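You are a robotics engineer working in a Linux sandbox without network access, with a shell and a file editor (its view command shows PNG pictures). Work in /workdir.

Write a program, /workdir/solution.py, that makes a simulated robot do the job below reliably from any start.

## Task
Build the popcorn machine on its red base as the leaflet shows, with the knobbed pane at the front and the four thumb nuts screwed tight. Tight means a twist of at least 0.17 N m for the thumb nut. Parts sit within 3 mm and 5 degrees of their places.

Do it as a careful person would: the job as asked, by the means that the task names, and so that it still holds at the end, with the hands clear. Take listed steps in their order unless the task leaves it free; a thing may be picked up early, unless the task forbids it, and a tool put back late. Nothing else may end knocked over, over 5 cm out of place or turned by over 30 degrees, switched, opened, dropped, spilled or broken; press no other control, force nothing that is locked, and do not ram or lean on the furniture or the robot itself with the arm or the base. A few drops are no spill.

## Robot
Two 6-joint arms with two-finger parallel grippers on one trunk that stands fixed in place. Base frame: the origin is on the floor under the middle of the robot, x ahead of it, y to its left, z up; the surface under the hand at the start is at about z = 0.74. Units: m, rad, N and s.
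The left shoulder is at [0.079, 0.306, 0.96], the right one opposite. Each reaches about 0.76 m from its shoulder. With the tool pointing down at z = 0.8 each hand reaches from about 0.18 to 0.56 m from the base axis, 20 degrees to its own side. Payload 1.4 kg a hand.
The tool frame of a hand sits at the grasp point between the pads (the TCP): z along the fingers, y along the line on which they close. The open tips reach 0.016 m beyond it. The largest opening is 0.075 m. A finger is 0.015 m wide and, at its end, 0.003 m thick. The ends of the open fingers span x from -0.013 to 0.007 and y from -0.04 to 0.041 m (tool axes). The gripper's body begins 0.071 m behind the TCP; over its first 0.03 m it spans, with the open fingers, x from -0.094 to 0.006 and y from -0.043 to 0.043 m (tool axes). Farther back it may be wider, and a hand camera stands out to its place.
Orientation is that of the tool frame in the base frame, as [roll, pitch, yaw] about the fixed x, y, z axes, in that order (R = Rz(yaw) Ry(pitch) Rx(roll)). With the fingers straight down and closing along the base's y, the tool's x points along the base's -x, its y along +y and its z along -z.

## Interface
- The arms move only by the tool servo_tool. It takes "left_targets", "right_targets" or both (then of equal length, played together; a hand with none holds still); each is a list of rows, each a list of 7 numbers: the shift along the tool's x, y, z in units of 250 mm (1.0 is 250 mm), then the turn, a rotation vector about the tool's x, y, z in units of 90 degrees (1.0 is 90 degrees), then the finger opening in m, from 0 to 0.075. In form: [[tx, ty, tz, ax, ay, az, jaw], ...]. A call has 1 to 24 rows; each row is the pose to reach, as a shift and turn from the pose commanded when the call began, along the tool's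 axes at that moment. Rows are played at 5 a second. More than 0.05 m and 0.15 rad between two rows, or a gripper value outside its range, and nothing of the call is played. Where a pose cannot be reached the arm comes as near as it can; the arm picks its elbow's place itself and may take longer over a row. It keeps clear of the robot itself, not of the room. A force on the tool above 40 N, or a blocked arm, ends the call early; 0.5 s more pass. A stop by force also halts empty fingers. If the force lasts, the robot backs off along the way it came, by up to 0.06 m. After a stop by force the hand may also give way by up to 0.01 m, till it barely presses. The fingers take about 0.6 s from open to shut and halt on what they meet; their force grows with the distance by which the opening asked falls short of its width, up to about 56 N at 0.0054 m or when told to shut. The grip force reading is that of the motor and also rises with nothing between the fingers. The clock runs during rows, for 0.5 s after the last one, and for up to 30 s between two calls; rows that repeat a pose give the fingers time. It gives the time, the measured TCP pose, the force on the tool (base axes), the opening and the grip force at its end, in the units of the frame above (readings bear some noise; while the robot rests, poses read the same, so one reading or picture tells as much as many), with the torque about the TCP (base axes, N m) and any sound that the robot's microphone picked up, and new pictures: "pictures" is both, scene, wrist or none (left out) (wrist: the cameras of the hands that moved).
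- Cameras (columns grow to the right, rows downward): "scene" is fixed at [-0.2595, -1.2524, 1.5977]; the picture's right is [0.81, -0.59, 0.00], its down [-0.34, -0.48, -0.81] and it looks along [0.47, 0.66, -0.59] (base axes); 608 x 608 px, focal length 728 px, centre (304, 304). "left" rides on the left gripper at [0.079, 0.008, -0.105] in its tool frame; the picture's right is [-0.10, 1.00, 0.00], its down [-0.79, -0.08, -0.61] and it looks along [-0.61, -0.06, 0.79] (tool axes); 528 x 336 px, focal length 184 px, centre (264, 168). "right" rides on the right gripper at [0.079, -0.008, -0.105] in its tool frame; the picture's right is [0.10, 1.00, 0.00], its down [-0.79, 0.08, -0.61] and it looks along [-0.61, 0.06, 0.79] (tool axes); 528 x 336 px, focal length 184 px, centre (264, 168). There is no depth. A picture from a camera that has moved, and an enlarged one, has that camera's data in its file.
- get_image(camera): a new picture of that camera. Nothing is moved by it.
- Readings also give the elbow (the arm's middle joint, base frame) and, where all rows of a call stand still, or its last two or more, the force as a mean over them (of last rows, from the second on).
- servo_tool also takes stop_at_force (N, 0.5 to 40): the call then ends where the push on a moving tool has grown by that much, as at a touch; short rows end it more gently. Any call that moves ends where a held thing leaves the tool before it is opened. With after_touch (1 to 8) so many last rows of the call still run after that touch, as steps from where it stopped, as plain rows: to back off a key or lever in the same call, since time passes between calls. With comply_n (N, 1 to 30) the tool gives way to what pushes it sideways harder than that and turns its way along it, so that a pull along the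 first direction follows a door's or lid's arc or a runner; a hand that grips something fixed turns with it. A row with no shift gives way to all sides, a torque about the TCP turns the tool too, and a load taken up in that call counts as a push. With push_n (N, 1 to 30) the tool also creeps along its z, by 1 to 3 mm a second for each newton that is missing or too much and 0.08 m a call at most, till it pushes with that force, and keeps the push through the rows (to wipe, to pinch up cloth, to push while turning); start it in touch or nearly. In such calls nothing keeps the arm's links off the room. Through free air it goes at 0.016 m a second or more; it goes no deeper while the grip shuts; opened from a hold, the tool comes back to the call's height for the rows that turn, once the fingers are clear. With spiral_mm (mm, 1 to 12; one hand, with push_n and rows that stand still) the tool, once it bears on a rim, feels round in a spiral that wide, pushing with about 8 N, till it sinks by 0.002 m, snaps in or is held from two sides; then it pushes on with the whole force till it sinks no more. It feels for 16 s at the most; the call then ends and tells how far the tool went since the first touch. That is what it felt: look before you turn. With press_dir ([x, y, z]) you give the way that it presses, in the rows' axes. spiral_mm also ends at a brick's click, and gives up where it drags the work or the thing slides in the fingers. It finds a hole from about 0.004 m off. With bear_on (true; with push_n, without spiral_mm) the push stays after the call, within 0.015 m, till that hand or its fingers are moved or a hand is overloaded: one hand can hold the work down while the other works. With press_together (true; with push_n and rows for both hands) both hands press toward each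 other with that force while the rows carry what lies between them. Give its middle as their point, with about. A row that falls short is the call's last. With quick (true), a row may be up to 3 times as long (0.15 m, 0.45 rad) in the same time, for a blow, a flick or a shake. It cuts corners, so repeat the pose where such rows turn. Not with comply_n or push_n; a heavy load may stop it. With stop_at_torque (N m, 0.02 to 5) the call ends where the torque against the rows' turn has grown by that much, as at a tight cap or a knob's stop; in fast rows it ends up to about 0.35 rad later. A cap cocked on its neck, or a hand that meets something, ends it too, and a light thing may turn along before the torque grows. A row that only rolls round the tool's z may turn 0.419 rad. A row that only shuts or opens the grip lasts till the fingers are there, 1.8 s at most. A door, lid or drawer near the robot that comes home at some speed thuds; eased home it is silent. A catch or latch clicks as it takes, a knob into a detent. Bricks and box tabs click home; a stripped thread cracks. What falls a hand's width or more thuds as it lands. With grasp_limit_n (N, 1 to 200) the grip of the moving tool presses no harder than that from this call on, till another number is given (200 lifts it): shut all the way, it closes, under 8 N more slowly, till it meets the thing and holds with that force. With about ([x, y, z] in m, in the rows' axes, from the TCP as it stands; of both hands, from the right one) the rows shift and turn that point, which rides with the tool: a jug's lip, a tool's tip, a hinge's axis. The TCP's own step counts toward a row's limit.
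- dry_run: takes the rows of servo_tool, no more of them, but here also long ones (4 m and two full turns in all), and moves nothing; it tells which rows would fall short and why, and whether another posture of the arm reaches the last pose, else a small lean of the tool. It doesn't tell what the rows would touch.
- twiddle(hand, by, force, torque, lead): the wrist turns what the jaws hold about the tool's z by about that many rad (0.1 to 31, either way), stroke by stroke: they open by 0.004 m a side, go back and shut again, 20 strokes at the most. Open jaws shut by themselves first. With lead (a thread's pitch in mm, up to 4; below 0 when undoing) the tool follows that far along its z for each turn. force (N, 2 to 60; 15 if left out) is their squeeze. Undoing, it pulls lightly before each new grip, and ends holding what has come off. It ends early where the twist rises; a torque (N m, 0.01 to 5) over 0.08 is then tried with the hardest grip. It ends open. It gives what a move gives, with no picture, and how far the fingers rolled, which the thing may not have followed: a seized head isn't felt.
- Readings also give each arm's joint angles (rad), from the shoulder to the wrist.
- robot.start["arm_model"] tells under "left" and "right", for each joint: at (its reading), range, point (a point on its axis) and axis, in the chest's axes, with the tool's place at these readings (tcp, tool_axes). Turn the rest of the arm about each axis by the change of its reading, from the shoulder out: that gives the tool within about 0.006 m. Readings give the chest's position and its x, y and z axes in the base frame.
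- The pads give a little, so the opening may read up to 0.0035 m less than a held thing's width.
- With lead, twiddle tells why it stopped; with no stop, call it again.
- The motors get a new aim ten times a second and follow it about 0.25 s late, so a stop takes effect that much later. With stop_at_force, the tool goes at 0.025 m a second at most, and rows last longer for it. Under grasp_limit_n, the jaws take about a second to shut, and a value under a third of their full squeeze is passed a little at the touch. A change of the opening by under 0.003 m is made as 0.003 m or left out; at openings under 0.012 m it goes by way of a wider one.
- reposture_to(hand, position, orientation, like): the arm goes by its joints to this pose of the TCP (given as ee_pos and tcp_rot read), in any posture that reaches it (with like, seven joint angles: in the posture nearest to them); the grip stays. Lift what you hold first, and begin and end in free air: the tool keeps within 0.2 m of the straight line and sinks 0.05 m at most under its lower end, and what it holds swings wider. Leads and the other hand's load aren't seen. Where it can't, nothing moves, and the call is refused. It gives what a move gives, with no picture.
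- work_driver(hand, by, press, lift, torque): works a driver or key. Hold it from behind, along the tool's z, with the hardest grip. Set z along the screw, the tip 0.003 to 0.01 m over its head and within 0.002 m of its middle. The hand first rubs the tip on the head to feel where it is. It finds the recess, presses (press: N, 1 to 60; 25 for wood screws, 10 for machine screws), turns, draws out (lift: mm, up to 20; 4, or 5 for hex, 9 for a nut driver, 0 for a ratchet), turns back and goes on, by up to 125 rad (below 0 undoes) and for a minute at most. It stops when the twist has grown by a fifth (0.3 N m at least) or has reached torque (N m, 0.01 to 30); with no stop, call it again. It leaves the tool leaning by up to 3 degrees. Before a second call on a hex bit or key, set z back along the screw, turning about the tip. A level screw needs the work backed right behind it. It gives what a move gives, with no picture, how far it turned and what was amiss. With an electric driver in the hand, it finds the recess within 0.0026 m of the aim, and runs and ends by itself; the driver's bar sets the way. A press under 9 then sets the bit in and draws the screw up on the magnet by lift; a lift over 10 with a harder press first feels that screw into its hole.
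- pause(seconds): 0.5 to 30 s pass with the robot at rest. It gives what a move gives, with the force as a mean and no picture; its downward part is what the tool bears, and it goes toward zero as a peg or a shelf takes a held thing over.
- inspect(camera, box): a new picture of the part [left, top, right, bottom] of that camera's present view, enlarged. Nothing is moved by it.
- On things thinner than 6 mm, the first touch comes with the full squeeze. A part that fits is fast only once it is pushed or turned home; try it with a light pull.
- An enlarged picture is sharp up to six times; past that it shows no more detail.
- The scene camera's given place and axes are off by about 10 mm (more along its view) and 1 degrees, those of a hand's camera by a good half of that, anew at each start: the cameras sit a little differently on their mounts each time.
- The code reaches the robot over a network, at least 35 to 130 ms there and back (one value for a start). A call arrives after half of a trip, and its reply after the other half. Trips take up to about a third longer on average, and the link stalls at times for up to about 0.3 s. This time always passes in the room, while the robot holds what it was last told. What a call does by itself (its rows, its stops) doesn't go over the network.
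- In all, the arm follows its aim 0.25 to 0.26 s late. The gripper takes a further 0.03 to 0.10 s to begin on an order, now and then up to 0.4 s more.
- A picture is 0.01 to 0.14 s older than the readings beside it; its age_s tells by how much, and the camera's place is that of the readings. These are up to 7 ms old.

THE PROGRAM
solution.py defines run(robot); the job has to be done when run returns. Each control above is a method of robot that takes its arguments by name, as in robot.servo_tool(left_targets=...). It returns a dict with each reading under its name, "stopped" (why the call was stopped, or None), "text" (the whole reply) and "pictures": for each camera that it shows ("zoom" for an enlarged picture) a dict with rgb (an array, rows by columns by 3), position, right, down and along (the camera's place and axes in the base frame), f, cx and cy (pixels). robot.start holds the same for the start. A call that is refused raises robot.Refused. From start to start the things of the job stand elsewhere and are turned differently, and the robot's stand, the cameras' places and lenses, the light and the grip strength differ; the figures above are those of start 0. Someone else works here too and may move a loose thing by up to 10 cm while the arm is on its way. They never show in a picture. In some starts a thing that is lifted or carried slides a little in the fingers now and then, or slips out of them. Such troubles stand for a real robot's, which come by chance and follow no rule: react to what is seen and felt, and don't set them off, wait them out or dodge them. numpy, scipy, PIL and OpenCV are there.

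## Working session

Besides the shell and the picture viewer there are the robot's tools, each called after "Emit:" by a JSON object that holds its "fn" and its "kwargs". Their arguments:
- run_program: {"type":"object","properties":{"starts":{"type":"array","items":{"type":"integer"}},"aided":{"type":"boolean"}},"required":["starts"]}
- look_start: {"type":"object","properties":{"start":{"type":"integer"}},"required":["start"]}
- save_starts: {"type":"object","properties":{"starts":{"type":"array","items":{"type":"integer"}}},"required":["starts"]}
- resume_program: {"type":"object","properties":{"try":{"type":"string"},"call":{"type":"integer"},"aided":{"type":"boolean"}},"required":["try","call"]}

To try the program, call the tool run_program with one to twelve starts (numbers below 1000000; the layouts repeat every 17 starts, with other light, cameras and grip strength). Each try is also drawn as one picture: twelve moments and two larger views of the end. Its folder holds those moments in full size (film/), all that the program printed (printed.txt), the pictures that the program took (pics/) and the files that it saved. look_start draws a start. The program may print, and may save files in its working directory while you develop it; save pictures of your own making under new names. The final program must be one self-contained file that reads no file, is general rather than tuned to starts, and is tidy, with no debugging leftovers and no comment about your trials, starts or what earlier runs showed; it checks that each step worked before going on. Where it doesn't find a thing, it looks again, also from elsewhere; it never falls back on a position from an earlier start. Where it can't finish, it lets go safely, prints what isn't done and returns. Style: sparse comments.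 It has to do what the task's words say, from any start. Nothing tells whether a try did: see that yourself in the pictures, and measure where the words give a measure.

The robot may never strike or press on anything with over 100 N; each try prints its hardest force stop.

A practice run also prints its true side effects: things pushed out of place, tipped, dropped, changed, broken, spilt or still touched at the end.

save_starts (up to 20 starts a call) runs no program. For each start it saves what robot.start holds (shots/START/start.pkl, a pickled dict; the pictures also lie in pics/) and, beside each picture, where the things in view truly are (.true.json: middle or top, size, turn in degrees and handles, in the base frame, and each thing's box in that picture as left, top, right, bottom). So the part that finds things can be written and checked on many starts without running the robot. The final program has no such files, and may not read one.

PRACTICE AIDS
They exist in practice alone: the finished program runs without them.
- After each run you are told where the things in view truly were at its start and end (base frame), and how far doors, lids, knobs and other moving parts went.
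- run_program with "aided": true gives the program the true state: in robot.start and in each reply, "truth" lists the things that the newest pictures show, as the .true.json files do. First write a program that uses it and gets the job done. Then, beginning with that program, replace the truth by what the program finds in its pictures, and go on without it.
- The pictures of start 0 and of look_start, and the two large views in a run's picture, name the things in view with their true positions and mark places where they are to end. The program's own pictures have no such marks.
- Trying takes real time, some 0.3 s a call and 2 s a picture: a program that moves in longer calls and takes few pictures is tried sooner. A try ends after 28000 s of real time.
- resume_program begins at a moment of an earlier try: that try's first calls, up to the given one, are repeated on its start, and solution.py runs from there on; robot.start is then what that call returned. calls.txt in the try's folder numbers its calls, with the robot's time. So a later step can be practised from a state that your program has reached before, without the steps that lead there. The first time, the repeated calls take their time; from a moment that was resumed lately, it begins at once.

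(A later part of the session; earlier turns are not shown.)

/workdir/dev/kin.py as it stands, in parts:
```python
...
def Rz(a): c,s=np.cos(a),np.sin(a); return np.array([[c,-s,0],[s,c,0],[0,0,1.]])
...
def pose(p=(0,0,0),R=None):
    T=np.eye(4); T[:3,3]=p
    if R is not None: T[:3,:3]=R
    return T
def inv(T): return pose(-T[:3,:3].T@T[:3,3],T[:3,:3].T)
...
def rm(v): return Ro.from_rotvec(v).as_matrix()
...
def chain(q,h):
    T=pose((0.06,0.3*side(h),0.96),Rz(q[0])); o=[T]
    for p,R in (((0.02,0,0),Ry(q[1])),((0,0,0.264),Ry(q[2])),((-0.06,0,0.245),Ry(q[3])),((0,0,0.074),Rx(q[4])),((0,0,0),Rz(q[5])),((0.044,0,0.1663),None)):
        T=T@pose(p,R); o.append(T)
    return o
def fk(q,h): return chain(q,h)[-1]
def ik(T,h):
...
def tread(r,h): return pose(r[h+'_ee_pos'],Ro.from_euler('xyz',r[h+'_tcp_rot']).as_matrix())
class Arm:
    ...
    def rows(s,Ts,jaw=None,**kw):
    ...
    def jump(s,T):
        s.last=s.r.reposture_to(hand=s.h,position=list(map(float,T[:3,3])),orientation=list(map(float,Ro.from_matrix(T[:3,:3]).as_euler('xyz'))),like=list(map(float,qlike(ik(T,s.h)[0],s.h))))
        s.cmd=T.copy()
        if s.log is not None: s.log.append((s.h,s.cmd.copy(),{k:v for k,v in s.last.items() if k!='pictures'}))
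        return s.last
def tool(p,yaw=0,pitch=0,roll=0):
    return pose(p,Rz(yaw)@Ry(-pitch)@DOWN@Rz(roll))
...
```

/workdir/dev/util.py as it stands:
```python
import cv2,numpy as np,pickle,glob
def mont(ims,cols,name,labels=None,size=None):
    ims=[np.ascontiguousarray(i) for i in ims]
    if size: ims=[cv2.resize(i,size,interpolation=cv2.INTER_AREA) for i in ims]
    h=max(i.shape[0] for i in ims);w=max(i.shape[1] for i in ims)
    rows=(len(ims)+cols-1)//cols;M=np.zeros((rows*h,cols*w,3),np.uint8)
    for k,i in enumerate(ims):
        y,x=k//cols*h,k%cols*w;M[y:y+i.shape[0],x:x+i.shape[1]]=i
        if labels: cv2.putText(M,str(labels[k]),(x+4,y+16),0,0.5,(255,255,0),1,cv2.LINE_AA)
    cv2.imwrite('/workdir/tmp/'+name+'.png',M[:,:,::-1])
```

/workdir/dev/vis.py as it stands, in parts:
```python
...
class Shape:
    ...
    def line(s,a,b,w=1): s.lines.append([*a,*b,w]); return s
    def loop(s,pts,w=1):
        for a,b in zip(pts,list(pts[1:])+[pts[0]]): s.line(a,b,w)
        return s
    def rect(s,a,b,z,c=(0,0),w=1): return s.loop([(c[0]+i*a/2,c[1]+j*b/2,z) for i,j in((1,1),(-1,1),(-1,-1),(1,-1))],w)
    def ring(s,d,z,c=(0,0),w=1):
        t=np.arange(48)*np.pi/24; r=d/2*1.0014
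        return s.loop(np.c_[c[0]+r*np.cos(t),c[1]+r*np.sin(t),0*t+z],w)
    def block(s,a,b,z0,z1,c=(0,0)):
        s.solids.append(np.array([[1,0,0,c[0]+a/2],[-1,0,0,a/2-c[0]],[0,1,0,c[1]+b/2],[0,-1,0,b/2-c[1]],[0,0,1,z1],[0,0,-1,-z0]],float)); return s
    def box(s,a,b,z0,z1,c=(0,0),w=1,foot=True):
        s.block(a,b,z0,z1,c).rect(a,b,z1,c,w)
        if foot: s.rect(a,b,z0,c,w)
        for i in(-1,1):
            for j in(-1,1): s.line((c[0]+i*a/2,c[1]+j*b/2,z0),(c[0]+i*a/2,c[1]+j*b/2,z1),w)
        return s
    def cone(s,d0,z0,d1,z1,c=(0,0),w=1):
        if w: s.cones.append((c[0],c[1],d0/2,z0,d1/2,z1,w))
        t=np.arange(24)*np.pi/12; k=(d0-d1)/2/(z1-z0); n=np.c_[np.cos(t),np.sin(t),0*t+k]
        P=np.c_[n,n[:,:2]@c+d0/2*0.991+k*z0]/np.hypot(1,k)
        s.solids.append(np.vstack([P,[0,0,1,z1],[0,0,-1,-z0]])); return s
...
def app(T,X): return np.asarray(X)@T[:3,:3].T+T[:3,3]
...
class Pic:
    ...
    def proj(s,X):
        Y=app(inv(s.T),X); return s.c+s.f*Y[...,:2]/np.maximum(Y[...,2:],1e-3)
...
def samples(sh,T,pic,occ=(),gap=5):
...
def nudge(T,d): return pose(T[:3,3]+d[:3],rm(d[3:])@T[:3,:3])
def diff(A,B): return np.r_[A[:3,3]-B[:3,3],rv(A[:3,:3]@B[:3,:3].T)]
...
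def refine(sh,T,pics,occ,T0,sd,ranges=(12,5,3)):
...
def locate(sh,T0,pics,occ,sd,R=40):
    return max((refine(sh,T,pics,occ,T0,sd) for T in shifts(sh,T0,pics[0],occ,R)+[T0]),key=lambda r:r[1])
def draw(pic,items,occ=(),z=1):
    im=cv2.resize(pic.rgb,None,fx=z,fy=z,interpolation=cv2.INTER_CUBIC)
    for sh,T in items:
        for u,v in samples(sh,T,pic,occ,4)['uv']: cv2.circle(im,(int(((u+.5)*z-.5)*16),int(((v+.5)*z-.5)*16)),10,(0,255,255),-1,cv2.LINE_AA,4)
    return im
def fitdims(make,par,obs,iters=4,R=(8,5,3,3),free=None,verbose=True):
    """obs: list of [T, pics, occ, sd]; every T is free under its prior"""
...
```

View /workdir/tmp/a.png

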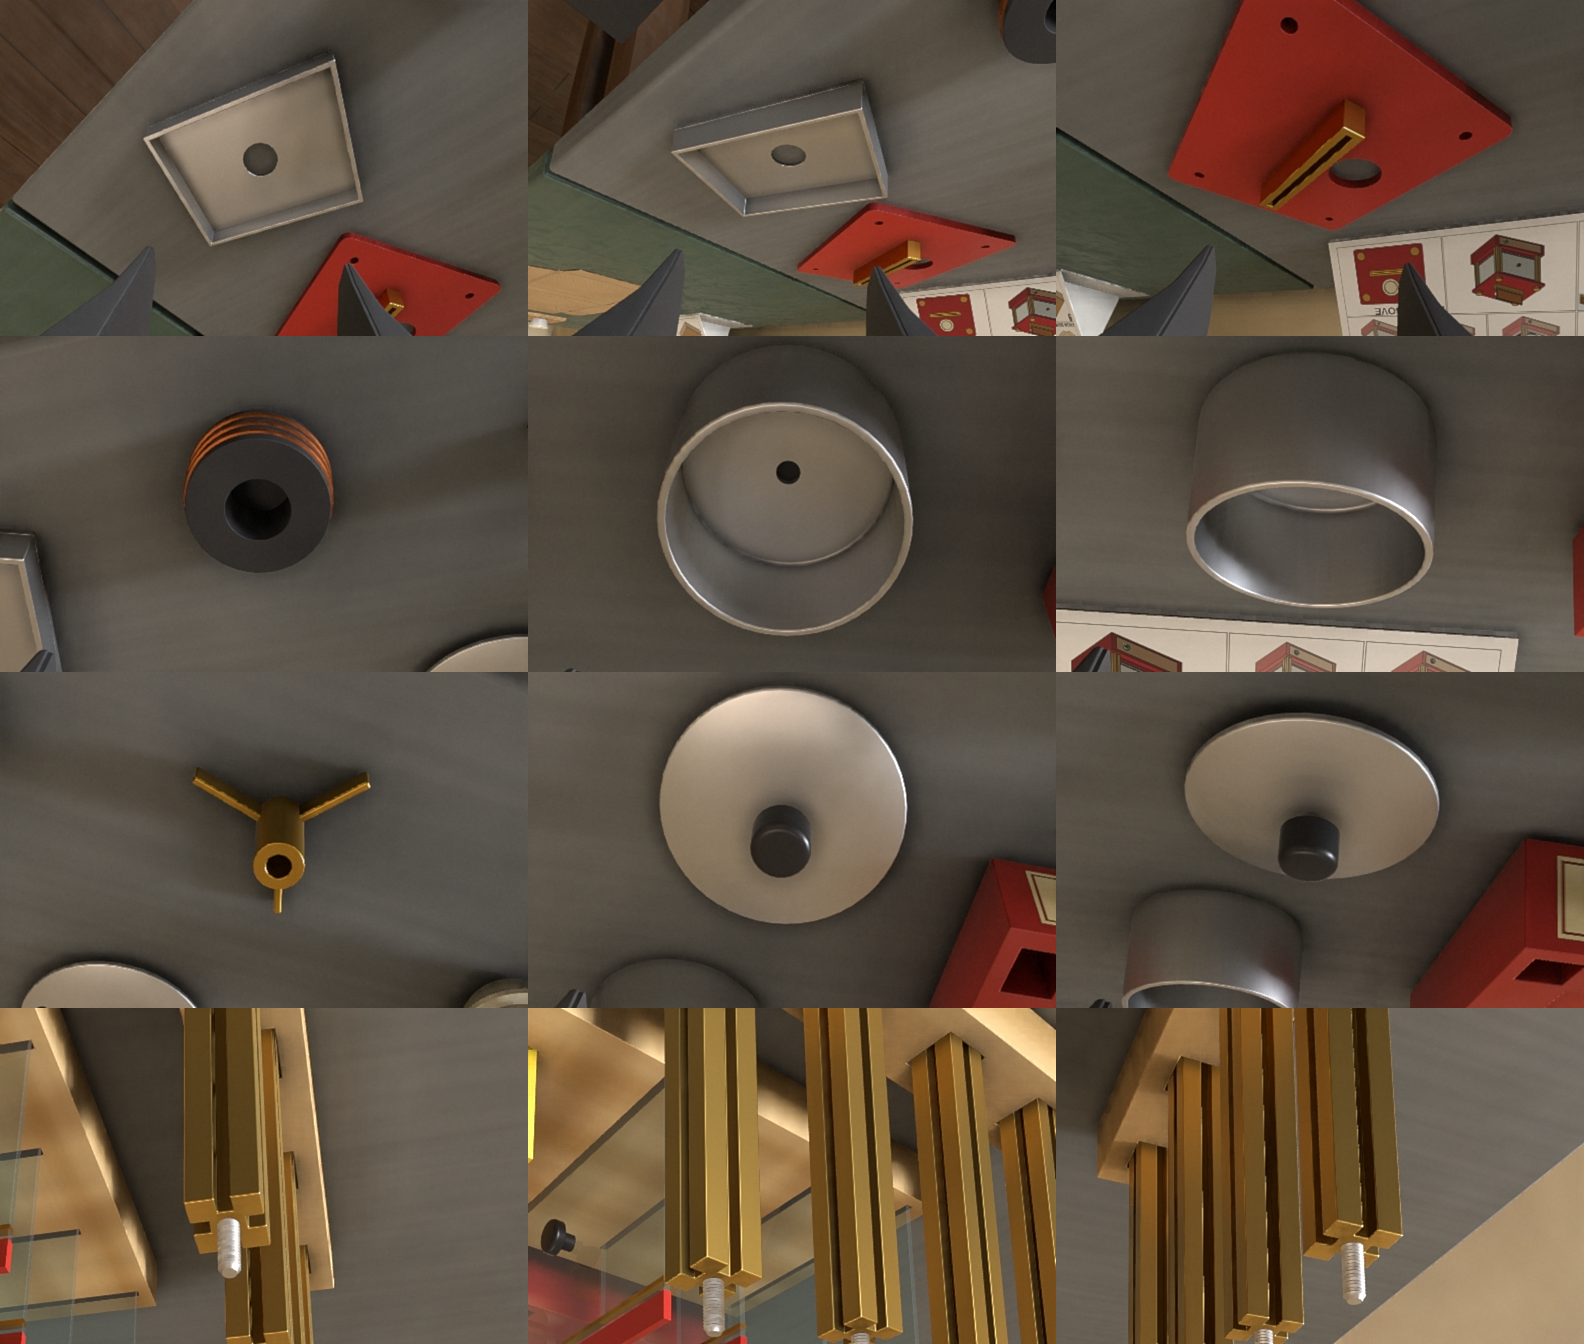

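View /workdir/tmp/b.png

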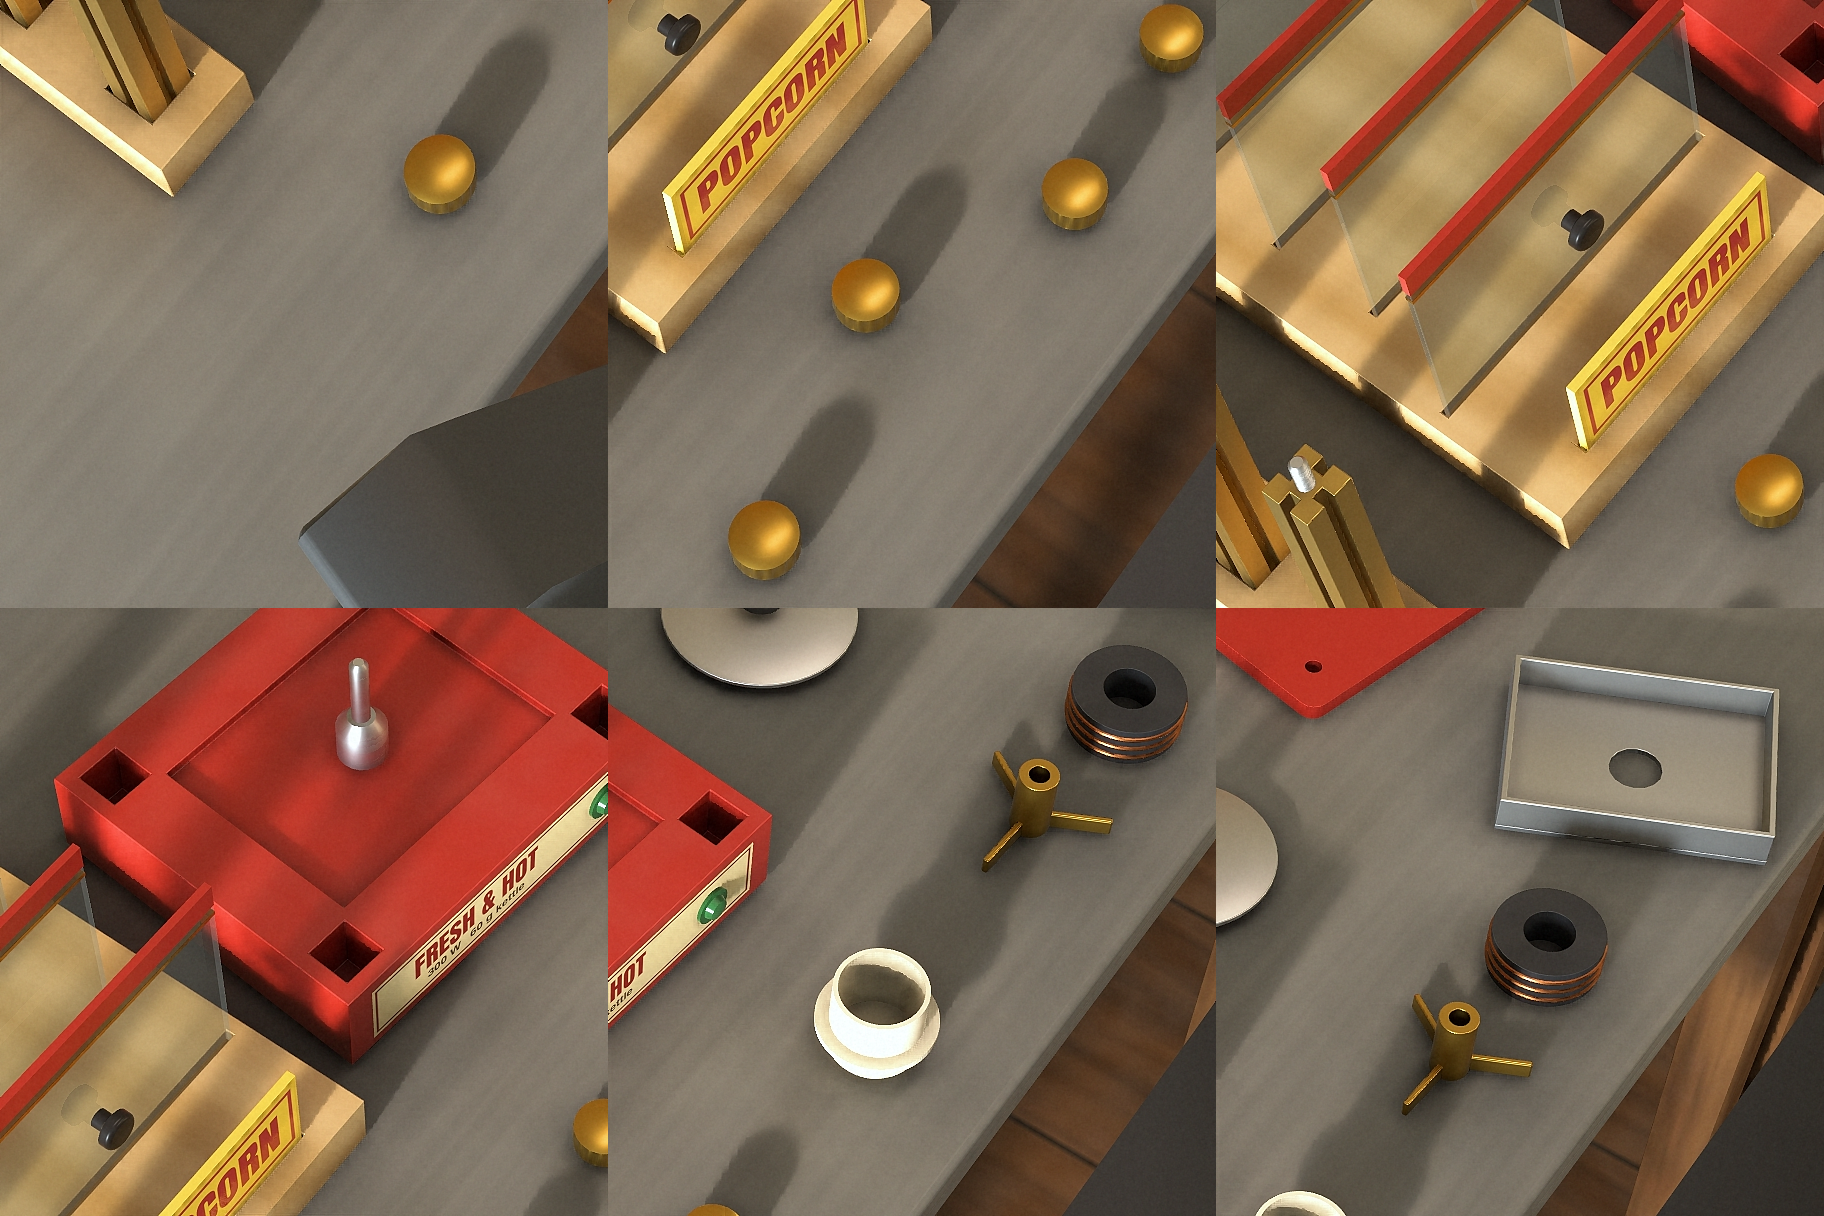

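```bash
cd /workdir/dev; cat > pshapes.py <<'EOF'
from vis import *
import inspect
m=1e-3
def base(a=196,b=166,h=44,sx=160,sy=130,s=20.4,ra=130,rb=100,top=104,d1=22,d2=8,z1=56,z2=64,la=170,l0=5,l1=39,rd=4,d3=12):
    S=Shape().box(a*m,b*m,0,h*m)
    for i in(-1,1):
        for j in(-1,1): S.rect(s*m,s*m,h*m,(i*sx*m/2,j*sy*m/2))
    S.rect(ra*m,rb*m,h*m)
    S.loop([(x*la*m/2,-b*m/2-0.0003,z*m) for x,z in((1,l0),(1,l1),(-1,l1),(-1,l0))])
    S.cone(d1*m,h*m,d1*m,z1*m).cone(d1*m,z1*m,d3*m,z2*m).cone(d2*m,z2*m,d2*m,(top-4)*m).cone(d2*m,(top-3)*m,4*m,top*m).ring(4*m,top*m)
    return S
def pan(a=128,b=98,h=20,ia=122,ib=92,d=26,t=2):
    S=Shape().rect(a*m,b*m,h*m).rect(ia*m,ib*m,h*m).rect(a*m,b*m,0).ring(d*m,t*m).block(a*m,b*m,0,t*m)
    for i in(-1,1):
        S.block(3*m,b*m,0,h*m,(i*(a-3)*m/2,0)).block(a*m,3*m,0,h*m,(0,i*(b-3)*m/2))
        for j in(-1,1): S.line((i*a*m/2,j*b*m/2,0),(i*a*m/2,j*b*m/2,h*m))
    return S
def heater(d=50,h=22,i=23,d2=51):
    return Shape().cone(d*m,0,d*m,h*m,w=0).cone(d2*m,4*m,d2*m,18*m).ring(d*m,h*m).ring(i*m,h*m).ring(d*m,0)
def pot(d=88,h=48,i=82,hole=9,t=3,db=88):
    S=Shape().ring(d*m,h*m).ring(i*m,h*m).ring(db*m,0).ring(hole*m,t*m).cone(d*m,0,d*m,t*m,w=0)
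    S.cones.append((0,0,d*m/2,0,d*m/2,h*m,1))
    for k in range(16):
        R=Rz(k*np.pi/8);P=Shape().block(1.5*m,16.5*m,0,(h-.3)*m,(0.0422,0)).solids[0];S.solids.append(np.c_[P[:,:3]@R.T,P[:,3]])
    return S
def stirrer(d=18,h=34,i=9,r=36,t=3,z0=1,z1=8):
    S=Shape().cone(d*m,0,d*m,h*m).ring(d*m,h*m).ring(i*m,h*m).ring(d*m,0)
    for k in range(3):
        R=Rz(k*2*np.pi/3);B=Shape().box((r-9)*m,t*m,z0*m,z1*m,((r+9)*m/2,0))
        S.solids+=[np.c_[P[:,:3]@R.T,P[:,3]] for P in B.solids];S.lines+=[[*R@l[:3],*R@l[3:6],l[6]] for l in B.lines]
    return S
def lid(d=92,z=7,k=20,h=31,z0=14,kt=18,zt=30):
    return Shape().ring(d*m,z*m).cone(d*m,(z-1)*m,d*m,z*m,w=0).cone(d*m,z*m,k*m,z0*m,w=0).cone(k*m,z0*m,k*m,(h-3)*m).ring(k*m,z0*m).ring(kt*m,zt*m)
def roof(a=202,b=172,t=6,sx=160,sy=130,hd=8,cd=42,cy=30,ha=118,hb=14,hy=-10,h=28,sa=111,sb=5):
    S=Shape().block(a*m,b*m,0,t*m)
    for z in(0,t*m):
        for i in(-1,1):
            S.line((i*a*m/2,(9-b/2)*m,z),(i*a*m/2,(b/2-9)*m,z)).line(((9-a/2)*m,i*b*m/2,z),((a/2-9)*m,i*b*m/2,z))
    for i in(-1,1):
        for j in(-1,1): S.ring(hd*m,t*m,(i*sx*m/2,j*sy*m/2))
    return S.ring(cd*m,t*m,(0,cy*m)).box(ha*m,hb*m,t*m,h*m,(0,hy*m)).rect(sa*m,sb*m,h*m,(0,hy*m))
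def post(a=20,h=156,g=5,gd=5,top=174,d=6,z0=20):
    S=Shape()
    for k in range(4):
        R=Rz(k*np.pi/2);P=[(a/2,g/2),(a/2,a/2),(g/2,a/2)]
        for x,y in P: S.line(R@[x*m,y*m,z0*m],R@[x*m,y*m,h*m])
        O=[(a/2-gd,-g/2),(a/2-gd,g/2)]+P+[(g/2,a/2-gd)]
        for p,q in zip(O,O[1:]): S.line(R@[p[0]*m,p[1]*m,h*m],R@[q[0]*m,q[1]*m,h*m])
    return S.block(a*m,a*m,0,h*m).cone(d*m,h*m,d*m,(top-2)*m).ring((d-2)*m,top*m)
def pane(a=148,t=3,h=129,s=10,s2=13,z0=20):
    S=Shape().box(a*m,t*m,(h-s)*m,h*m)
    for i in(-1,1): S.line((i*a*m/2,0,z0*m),(i*a*m/2,0,(h-s)*m))
    return S
def sign(a=110,t=4,h=62,z0=12):
    return Shape().box(a*m,t*m,z0*m,h*m,foot=False)
def nut(d=24,h=12,d2=24,h2=13):
    return Shape().cone(d*m,0,d*m,h*m).ring(d*m,0).ring(d2*m,h*m)
def cup(d=41,h=42,i=35,f=52,f0=16,f1=19,db=41,d0=38):
    return Shape().cone(d*m,f1*m,d*m,h*m).ring(d*m,h*m).ring(i*m,h*m).cone(f*m,f0*m,f*m,f1*m,w=0).ring(f*m,f1*m).ring(f*m,f0*m).cone(d0*m,0,db*m,f0*m).ring(d0*m,0)
def defaults(f): return {k:v.default for k,v in inspect.signature(f).parameters.items()}
EOF
cat > t2.py <<'EOF'
from pshapes import *
from util import *
import sys
D={}
for st in(0,12):
    p,t=pickle.load(open(f'../runs/004_start{st}/pics.pkl','rb')); D[st]=(t,[v for k,v in p.items() if k!='scene'],[])
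for st in(6,8):
    out,t,log=pickle.load(open(f'../runs/005_start{st}/pics.pkl','rb')); D[st]=(t,out[-1]['pics'][1:],out[:-1])
def Tt(b,off=(0,0,0)): return pose((*b['centre'][:2],b['foot_top_z'][0]),Rz(np.radians(b['yaw'])))@pose(off)
corr={}
for st,(t,P,W) in D.items():
    T=Tt(t[0],(0,0.003,0));pics=[Pic(p) for p in P]
    pics.sort(key=lambda p:np.linalg.norm(p.proj(T[:3,3]+[0,0,.04])-304))
    sd=[.02]*3+[.015]*3
    T1,sc,H=locate(base(),T,pics[:1],(),sd,150)
    T1,sc,H=refine(base(),T1,pics[:4],(),T,sd,(20,12,5,3))
    corr[st]=T@inv(T1); print(st,sc,diff(T1,T)*1000)
def obs_for(name,f,off=(0,0,0),wn=None,yaws=(0,),R=50):
    obs=[]
    for st,(t,P,W) in D.items():
        for b in t:
            if b['name']!=name: continue
            T=Tt(b,off);X=np.array(b['centre'])
            pics=[Pic(p) for p in P]
            for p in pics: p.T=corr[st]@p.T
            pics=sorted(pics,key=lambda p:np.abs(p.proj(X)-304).max())[:2]
            sd=[.01,.01,.002,.005,.005,.05]
            T1,sc,H=max((locate(f(),T@pose(R=Rz(y)),pics,(),sd,R) for y in yaws),key=lambda r:r[1])
            if sc>0.45: obs.append([T1,pics,(),sd])
            for o in W:
                if o['name']==(wn or name) and (wn is None or b is [x for x in t if x['name']==name][0]):
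                    pics=[Pic(p) for p in o['pics']];sd=[.02]*3+[.03]*3
                    T1,sc,H=max((locate(f(),T@pose(R=Rz(y)),pics[1:2],(),sd,50) for y in yaws),key=lambda r:r[1])
                    T1,sc,H=refine(f(),T1,pics[1:],(),T1,sd,(12,5,3))
                    if sc>0.5: obs.append([T1,pics[:0:-1],(),sd])
    return obs
def crop(o,sh):
    p=o[1][0];uv=samples(sh,o[0],p)['uv'];lo=np.maximum(uv.min(0)-15,0).astype(int);hi=(uv.max(0)+15).astype(int)
    z=min(3,440/(hi-lo).max());im=draw(p,[(sh,o[0])],z=z);lo=(lo*z).astype(int)
    return im[lo[1]:lo[1]+440,lo[0]:lo[0]+440]
if __name__=='__main__':
  ims=[]
  for name,f,fix,kw in[('popcorn machine base',base,['a','rd'],dict(off=(0,.003,0),wn='base')),('steel pan',pan,['a','h'],{}),('heater ring',heater,['h'],{}),('popping pot',pot,['d','h'],{}),('brass stirrer',stirrer,['h'],dict(off=(0,0,0),yaws=np.arange(8)*0.26,R=60)),('popping pot lid',lid,['d','h'],{}),('machine roof',roof,['a'],{}),('corner post',post,['a','z0','top'],dict(wn='post')),('serving pane',pane,['a','z0','h','s2'],dict(off=(0,.006,0),wn='rack')),('popcorn sign',sign,['a','z0','h'],dict(wn='rack')),('kernel cup',cup,['h'],{})]:
    obs=obs_for(name,f,**kw);par=defaults(f);print(name,len(obs),end=': ')
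    if not obs: continue
    par=fitdims(f,par,obs,R=(12,8,5,3,3),free=[k for k in par if k not in fix])
    ims+=[crop(o,f(**par)) for o in (obs[0],obs[-1])]
  mont(ims[:12],4,'a');mont(ims[12:],4,'b')
EOF
time python3 t2.py; grep -ho '"name": "[a-z ]*\(cup\|nut\)[^}]*' ../shots/*/pics/*.true.json | head -3;  python3 -c "
import pickle
p,t=pickle.load(open('../runs/004_start12/pics.pkl','rb'));print(t[-1])"
```

```text
0 0.5884321470874283 [-15.0182   0.3636   3.5922  -6.7063  14.787    1.683 ]
12 0.07673209866145857 [ -1.1504  -1.0264   0.291    0.6146   1.3595 -28.8746]
6 0.7722054760620787 [-2.461   6.5176 -1.7082  2.4937  2.7701 -1.4132]
8 0.8304356628984939 [ -0.2325  15.3998  11.8635  19.3979 -10.5443 -21.854 ]
popcorn machine base 32: b=165.85(0.05) h=40.76(0.05) sx=160.01(0.05) sy=129.83(0.06) s=20.48(0.03) ra=130.05(0.04) rb=100.31(0.05) top=95.30(0.12) d1=21.78(0.11) d2=7.97(0.07) z1=53.12(0.30) z2=61.75(1.80) la=167.48(0.12) l0=0.62(0.06) l1=35.73(0.06) d3=10.12(2.41)
steel pan 7: b=95.38(0.07) ia=122.47(0.04) ib=95.42(0.08) d=25.17(0.06) t=3.61(0.06)
heater ring 5: d=50.89(0.08) i=23.29(0.07) d2=50.31(0.17)
popping pot 6: i=87.96(0.05) hole=9.27(0.18) t=5.27(0.24) db=85.70(3.00)
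brass stirrer 5: d=17.68(0.06) i=8.79(0.10) r=36.10(0.10) t=0.00(0.04) z0=-0.19(0.11) z1=7.46(0.09)
popping pot lid 7: z=2.71(1.14) k=21.57(0.07) z0=11.79(1.14) kt=20.33(3.00) zt=27.81(3.00)
machine roof 4: b=172.18(0.13) t=7.47(0.05) sx=158.34(0.12) sy=128.52(0.15) hd=8.00(0.08) cd=41.68(0.06) cy=35.60(0.05) ha=118.30(0.09) hb=15.73(0.04) hy=-9.92(0.03) h=26.96(0.06) sa=110.07(0.21) sb=4.96(0.04)
corner post 16: h=157.34(0.06) g=4.33(0.02) gd=4.96(0.03) d=5.97(0.04)
serving pane 9: t=2.95(0.04) s=13.80(0.11)
popcorn sign 12: t=3.83(0.03)
kernel cup 0: {'name': 'popcorn sign', 'centre': [0.43, 0.05, 0.784], 'size': [0.11, 0.004, 0.062], 'yaw': -90.0, 'tilt': 0, 'foot_top_z': [0.753, 0.815]}
real	0m21.083s
user	0m26.469s
sys	0m0.881s
```

View /workdir/tmp/a.png

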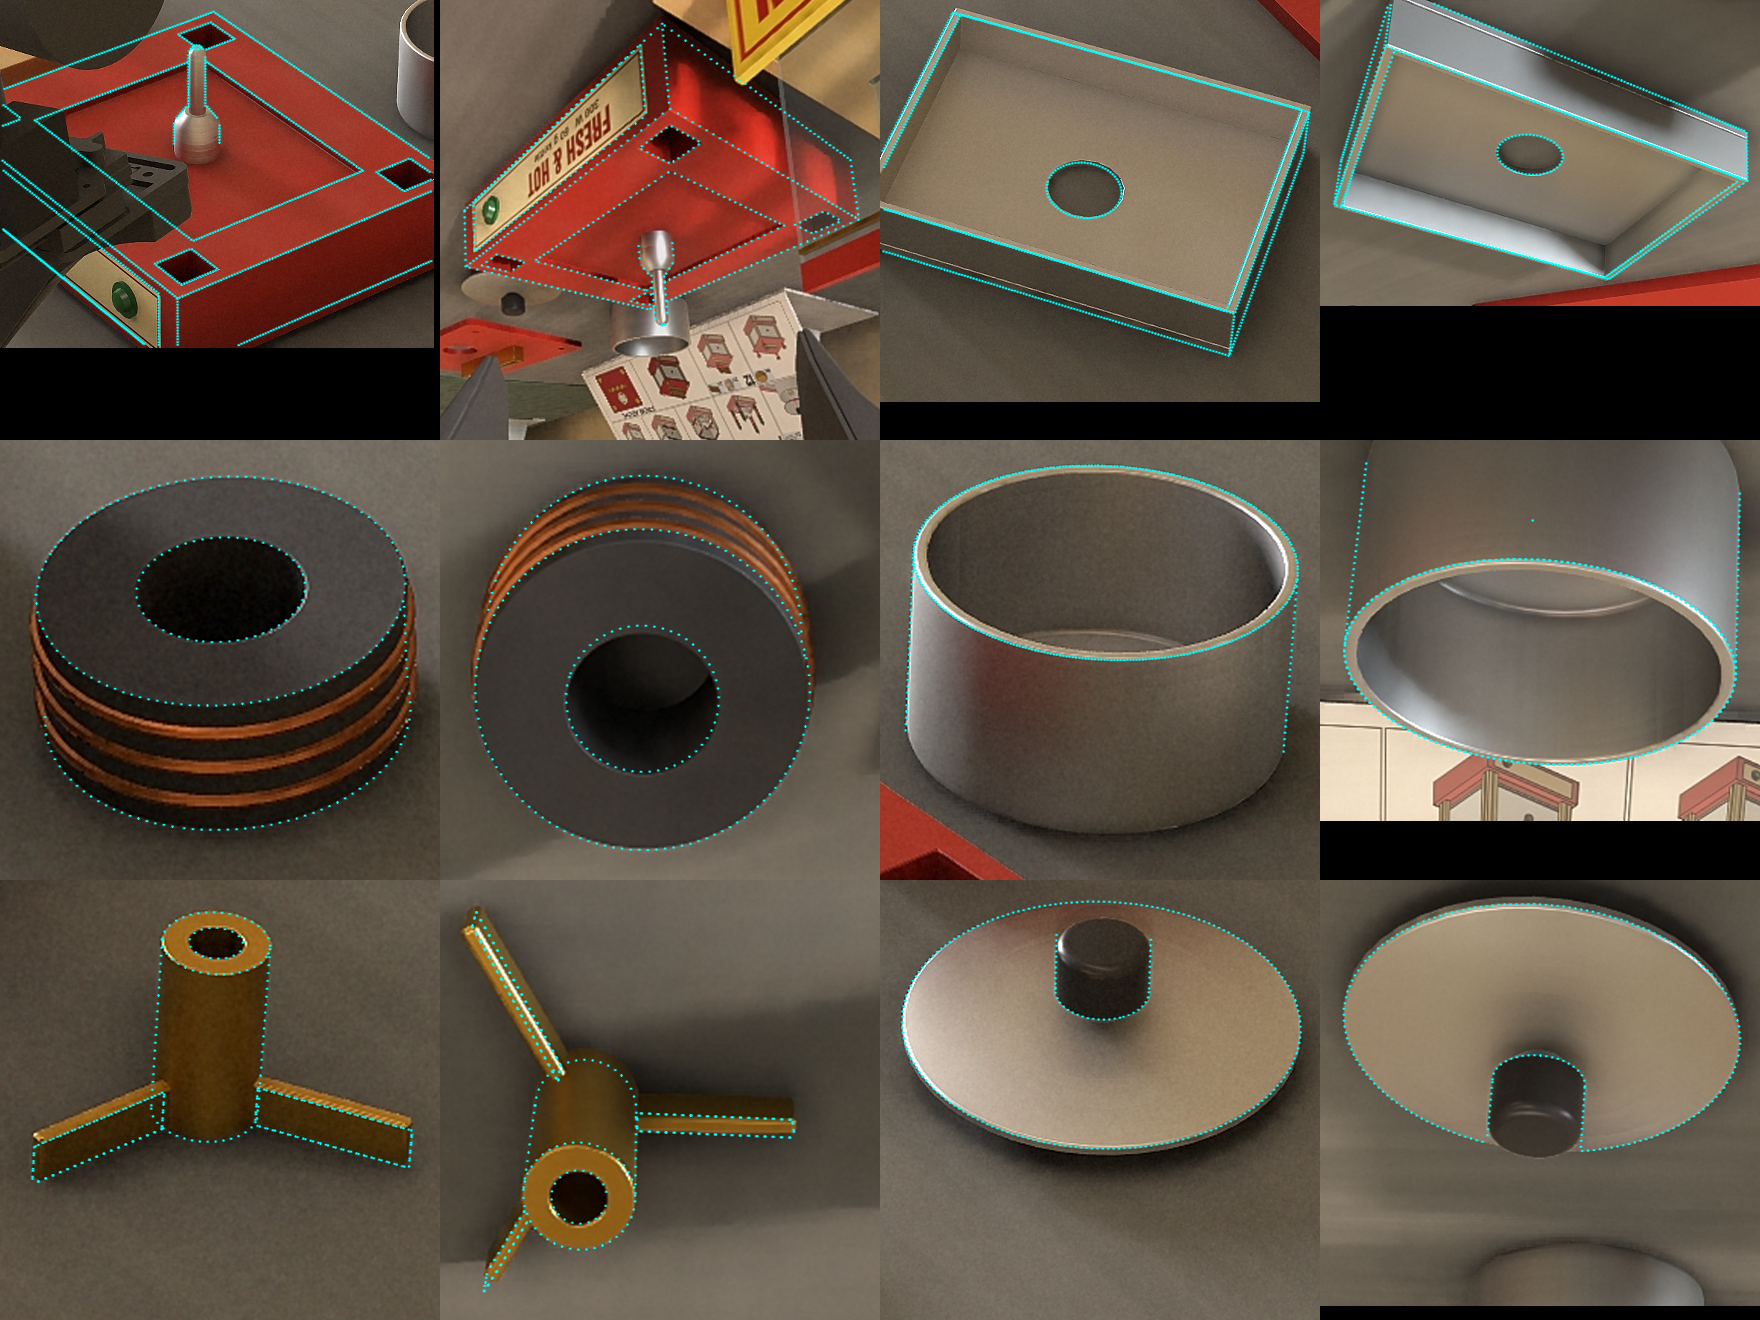

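```bash
cd /workdir/dev; cat > t3.py <<'EOF'
from vis import *
import pickle
from scipy.optimize import least_squares
D=pickle.load(open('../tmp/cal.pkl','rb'))
def grav(q,h):
    c=chain(q,h); ms=[(1,1.3,(0,0,.13)),(2,1.0,(-.05,0,.13)),(3,.45,(0,0,.05)),(5,1.0,(0,0,.08))]
    t=np.zeros(6); ax=[2,1,1,1,0,2]
    for k,m,p in ms:
        P=app(c[k],p)
        for j in range(k+1): t[j]+=np.cross(P-c[j][:3,3],[0,0,-9.81*m])@c[j][:3,ax[j]]
    return t
for st in(6,8):
    E=[d for d in D if d[0]==st and d[1]=='right']
    T0=E[0][4]@pose((0,0,0.009))
    Q=[ik(tread(d[2],'right'),'right')[0] for d in E]; QC=[ik(d[3],'right')[0] for d in E]
    C0=inv(tread(E[0][2],'right'))@E[0][6]
    G=[grav(q,'right') for q in Q]
    def res(x,mode,full=False):
        r=[]
        for d,q,qc,g in zip(E,Q,QC,G):
            qq=q+x[:6]+(x[18:24]*g if mode>0 else 0)+(x[24:30]*np.tanh((qc-q)/0.002) if mode>1 else 0)
            Tc=fk(qq,'right')@C0@pose(x[6:9],rm(x[9:12]))
            e=diff(Tc@inv(d[6])@d[5]@pose((0,0,.04)),nudge(T0,x[12:18])@pose((0,0,.04)))
            r.append(e*1000*[1,1,1,.3,.3,.3])
        if full: return np.array(r)/[1,1,1,.3,.3,.3]
        return np.r_[np.concatenate(r)/0.2,x[:6]/0.04,x[6:9]/0.005,x[9:12]/0.01,x[12:18]/[.0005,.0005,.002,.0001,.0001,.005],x[18:24]/0.02,x[24:30]/0.01]
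    for mode in(0,1,2):
        s=least_squares(res,np.zeros(30),args=(mode,));R=res(s.x,mode,True)
        print(st,mode,'rms',np.sqrt((R**2).mean(0)).round(2));print((s.x.reshape(5,6)*1000).round(1))
    print(R.round(1))
EOF
python3 t3.py
```

```text
6 0 rms [0.29 0.56 0.31 1.66 1.35 2.2 ]
[[  6.2   0.5   2.6 -13.5  13.    6.5]
 [  3.7   4.2  -3.1   7.5   2.1  -0.2]
 [  2.8   1.1  -1.4  -0.    0.    3.7]
 [  0.    0.    0.    0.    0.    0. ]
 [  0.    0.    0.    0.    0.    0. ]]
6 1 rms [0.29 0.51 0.31 1.47 0.93 2.22]
[[  6.3 -14.5  -0.2  -8.7  13.1   6.5]
 [  3.7   3.2  -1.9   7.3   2.1  -0.2]
 [  2.2   0.9   0.6  -0.    0.    3.7]
 [  0.    1.   -0.3  10.    3.    0. ]
 [  0.    0.    0.    0.    0.    0. ]]
6 2 rms [0.21 0.26 0.26 1.32 1.04 1.2 ]
[[  5.7 -12.2  -7.1  -6.5  12.5   5.7]
 [  3.5   4.5  -3.1   6.9   1.9  -0.3]
 [  2.3   0.9   2.5  -0.    0.    4.5]
 [ -0.    1.    0.2   9.3   5.9   0. ]
 [ -2.   -1.   -1.2  -0.5  -0.3  -0.9]]
[[ 0.3 -0.2  0.1 -2.   0.4 -0.5]
 [-0.1  0.1  0.1  0.8  1.3 -0.3]
 [ 0.1 -0.4 -0.5 -0.9 -1.3 -2.4]
 [-0.3 -0.1  0.1 -0.1 -0.6  1.4]
 [ 0.3 -0.1  0.   1.6  0.4 -0.4]
 [ 0.3  0.  -0.1  2.  -0.1 -0.3]
 [ 0.2 -0.1 -0.1  1.3 -0.7  1.1]
 [ 0.1  0.1  0.   0.9  0.7 -1.2]
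 [ 0.   0.2  0.7 -0.4  2.4  1. ]
 [-0.3  0.2 -0.2 -0.7  1.1  0.5]
 [-0.  -0.1  0.1  0.6  0.  -1. ]
 [-0.3  0.7 -0.3 -1.2 -1.5  2.5]
 [ 0.  -0.3  0.   0.4 -0.6 -0.7]
 [ 0.2  0.2  0.2 -2.7 -0.7  0.4]]
8 0 rms [0.43 0.54 0.22 1.55 1.15 2.07]
[[ -6.9  -2.2  16.3   9.9 -10.1 -26.3]
 [ -1.7   0.2  11.7   4.5  -9.1  -8.2]
 [ -5.4  -1.7  -1.4   0.1  -0.   -7.8]
 [  0.    0.    0.    0.    0.    0. ]
 [  0.    0.    0.    0.    0.    0. ]]
8 1 rms [0.3  0.46 0.19 1.59 1.   2.01]
[[ -6.9   1.1   5.5   8.3 -10.1 -26.3]
 [ -1.7  -1.2  13.2   4.7  -9.1  -8.2]
 [ -3.9  -1.2  -3.    0.1  -0.   -7.8]
 [  0.   -0.1   1.1   4.5  -4.6   0. ]
 [  0.    0.    0.    0.    0.    0. ]]
8 2 rms [0.32 0.43 0.18 1.18 0.87 1.77]
[[ -7.5   3.3  -3.6  12.  -10.3 -26.7]
 [ -1.8  -0.9  13.    4.6  -9.   -8.1]
 [ -3.5  -1.1  -2.2   0.1  -0.   -7.4]
 [  0.   -0.1   2.    1.9  -3.1  -0. ]
 [ -1.8   0.3   0.6  -0.2  -0.5  -1. ]]
[[-0.6  0.4 -0.  -1.2 -0.5  1.5]
 [-0.3  0.4  0.1 -0.6  0.7  1. ]
 [-0.  -0.5  0.3 -0.5  0.5 -4.8]
 [ 0.1  0.  -0.   1.2 -0.9  0.3]
 [ 0.4  0.4  0.2  0.2  0.3  1.1]
 [ 0.   0.1 -0.1  1.2 -0.3 -1.1]
 [-0.5  0.4 -0.  -0.9  0.   1.9]
 [ 0.1  0.2 -0.2  1.8 -1.3  0.9]
 [-0.1  0.3 -0.1  0.2  0.9  0.7]
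 [-0.2 -0.2 -0.4  2.1 -0.2  1. ]
 [ 0.3 -0.7  0.1  1.2 -1.  -0.4]
 [ 0.3 -0.9  0.2 -0.5  1.6 -2.7]
 [ 0.5 -0.3 -0.   0.9  1.1 -0.4]
 [-0.4  0.4  0.  -1.7 -1.1  0.9]]
```

```bash
cd /workdir
cat > solution.py <<'EOF'
import sys; sys.path.insert(0,'/workdir/dev')
from kin import *
import pickle,cv2
def run(robot):
    S=robot.start; tr={}
    for t in S['truth']: tr.setdefault(t['name'],[]).append(t)
    log=[];out={}
    f=open('log.txt','w')
    L,R=Arm(robot,'left',log),Arm(robot,'right',log)
    def st(n,A):
        r=A.last;h=A.h
        print(n,r['stopped'],'cmd',A.cmd[:3,3],'err',(A.T()[:3,3]-A.cmd[:3,3])*1000,'F',r[h+'_ft_force'],r[h+'_ft_torque'],'gap',r[h+'_finger_gap'],r[h+'_grip_force'],[k for k in r if 'sound' in k],file=f)
    B=np.array(tr['popcorn machine base'][0]['centre']);B[0]+=0.003
    R.jump(tool((0.3,-0.3,0.95),0,0.9))
    for j in(0.075,0.05,0.025,0.0):
        R.rows([R.cmd]*4,jaw=j);st('jaw',R)
        out['jaw%g'%j]=[robot.get_image(camera='right')['pictures']['right'],robot.inspect(camera='right',box=[176,110,352,222])['pictures']['zoom'],R.last['right_finger_gap']]
    R.rows([R.cmd]*4,jaw=0.05)
    yaw=np.arctan2(B[1]+0.3,B[0]-0.06)
    R.jump(tool((B[0],B[1],0.9),yaw,0.3));st('above',R)
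    R.line(tool((B[0],B[1],0.812),yaw,0.3),step=0.02);st('down',R)
    R.rows([R.cmd]*5,jaw=0.0);st('shut',R)
    out['grip']=robot.get_image(camera='right')['pictures']['right']
    for z in(0.817,0.822,0.83,0.84,0.85):
        R.line(tool((B[0],B[1],z),yaw,0.3),step=0.005,hold=2);st('up',R)
    out['up']=robot.get_image(camera='scene')['pictures']['scene']
    R.line(tool((B[0]-0.05,B[1]-0.04,0.85),yaw,0.3),step=0.01,hold=2);st('over',R)
    R.line(tool((B[0]-0.05,B[1]-0.04,0.812),yaw,0.3),step=0.005,hold=2);st('set',R)
    R.rows([R.cmd]*4,jaw=0.05)
    R.line(tool((B[0]-0.05,B[1]-0.04,0.92),yaw,0.3),step=0.02,hold=2);st('away',R)
    pickle.dump((out,log),open('pics.pkl','wb'))
EOF
```

```text
(no output)
```

Emit:
{"fn": "run_program", "kwargs": {"starts": [6], "aided": true}}

```text
start 6: the program ran to its end; ended at 32 s after 28 calls; force stops 0; side effects: none; picture: runs/006_start6/film.png
truly, at the start (base frame, m): popcorn machine base middle [0.515, -0.104, 0.792], turned -92.0 degrees; steel pan middle [0.324, -0.539, 0.75], turned -106.0 degrees; heater ring middle [0.292, -0.371, 0.751], turned -111.0 degrees; popping pot middle [0.547, -0.319, 0.764], turned 93.0 degrees; brass stirrer middle [0.297, -0.248, 0.757], turned -103.0 degrees; popping pot lid middle [0.427, -0.282, 0.755], turned -74.0 degrees; corner post middle [0.39, 0.255, 0.833], turned -90.0 degrees; corner post middle [0.45, 0.255, 0.833], turned -90.0 degrees; corner post middle [0.51, 0.255, 0.833], turned -90.0 degrees; corner post middle [0.57, 0.255, 0.833], turned -90.0 degrees; wide pane middle [0.58, 0.1, 0.809], turned -90.0 degrees; narrow pane middle [0.53, 0.1, 0.809], turned -90.0 degrees; narrow pane middle [0.48, 0.1, 0.809], turned -90.0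 degrees; serving pane middle [0.424, 0.1, 0.809], turned -90.0 degrees; machine roof middle [0.547, -0.558, 0.754], turned -57.0 degrees; popcorn sign middle [0.38, 0.1, 0.784], turned -90.0 degrees
truly, at the end (base frame, m): popcorn machine base middle [0.481, -0.124, 0.792], turned -91.0 degrees; steel pan middle [0.324, -0.539, 0.75], turned -106.0 degrees; heater ring middle [0.292, -0.371, 0.751], turned -111.0 degrees; popping pot middle [0.547, -0.319, 0.764], turned 93.0 degrees; brass stirrer middle [0.297, -0.248, 0.757], turned -103.0 degrees; popping pot lid middle [0.427, -0.282, 0.755], turned -74.0 degrees; corner post middle [0.39, 0.255, 0.833], turned -90.0 degrees; corner post middle [0.45, 0.255, 0.833], turned -90.0 degrees; corner post middle [0.51, 0.255, 0.833], turned -90.0 degrees; corner post middle [0.57, 0.255, 0.833], turned -90.0 degrees; wide pane middle [0.58, 0.1, 0.809], turned -90.0 degrees; narrow pane middle [0.53, 0.1, 0.809], turned -90.0 degrees; narrow pane middle [0.48, 0.1, 0.809], turned -90.0 degrees; serving pane middle [0.424, 0.1, 0.809], turned -90.0 degrees; machine roof middle [0.547, -0.558, 0.754], turned -57.0 degrees; popcorn sign middle [0.38, 0.1, 0.784], turned -90.0 degrees
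```

```bash
cd /workdir/dev; cat ../runs/006_start6/log.txt; python3 -c "
from util import *
o,log=pickle.load(open('../runs/006_start6/pics.pkl','rb'))
mont([o[k][1]['rgb'] for k in o if k.startswith('jaw')]+[o['grip']['rgb'],o['jaw0'][0]['rgb']],3,'a')
"
```

```text
jaw None cmd [ 0.3  -0.3   0.95] err [0.8 1.3 2.2] F [2.1, 1.7, 2.1] [0.03, 0.03, -0.03] gap 0.0751 0.1 []
jaw None cmd [ 0.3  -0.3   0.95] err [0.7 1.2 2.1] F [0.4, 1.1, 0.4] [0.07, -0.04, -0.06] gap 0.05 0.0 []
jaw None cmd [ 0.3  -0.3   0.95] err [0.7 0.9 1.9] F [-1.4, 1.7, 0.7] [0.02, -0.01, -0.05] gap 0.0251 0.1 []
jaw None cmd [ 0.3  -0.3   0.95] err [0.7 1.3 1.9] F [-1.6, -0.6, 1.6] [0.06, -0.01, 0.03] gap 0.0 44.2 []
above None cmd [ 0.518 -0.104  0.9  ] err [-0.3 -0.8  2.8] F [-9.2, -3.3, -1.8] [0.02, -0.07, 0.0] gap 0.05 0.1 []
down None cmd [ 0.518 -0.104  0.812] err [2.4 1.7 8.2] F [-1.2, -0.9, 2.4] [-0.01, 0.04, 0.01] gap 0.05 0.0 []
shut None cmd [ 0.518 -0.104  0.812] err [2.  0.7 6.1] F [0.3, -0.5, 2.2] [-0.06, 0.09, -0.01] gap 0.0213 58.0 []
up None cmd [ 0.518 -0.104  0.817] err [2.2 0.2 1.3] F [-0.8, -0.6, -0.3] [0.02, -0.04, -0.04] gap 0.0213 58.4 []
up None cmd [ 0.518 -0.104  0.822] err [ 2.4 -0.2 -3.3] F [-5.9, -3.1, -3.1] [0.0, -0.11, -0.04] gap 0.0213 58.4 []
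up None cmd [ 0.518 -0.104  0.83 ] err [  2.7  -0.3 -11. ] F [-6.3, -2.3, -4.3] [-0.01, -0.1, -0.02] gap 0.0213 58.3 []
up None cmd [ 0.518 -0.104  0.84 ] err [  2.6   0.2 -20.5] F [-5.7, -2.9, -9.7] [0.03, -0.04, -0.03] gap 0.0213 58.6 []
up None cmd [ 0.518 -0.104  0.85 ] err [  1.8  -0.1 -30.2] F [-4.6, -2.5, -11.5] [0.03, -0.14, -0.04] gap 0.0213 58.4 []
over None cmd [ 0.468 -0.144  0.85 ] err [ 20.5  17.6 -29.8] F [13.1, 7.6, -12.3] [0.05, -0.16, -0.13] gap 0.0208 58.6 []
set None cmd [ 0.468 -0.144  0.812] err [19.9 18.  15.1] F [7.4, 3.3, 3.5] [-0.11, -0.04, -0.04] gap 0.0078 58.3 []
away None cmd [ 0.468 -0.144  0.92 ] err [ -2.1   0.7 -10.1] F [0.8, -0.3, -2.5] [0.04, -0.02, 0.01] gap 0.0505 0.0 []
```

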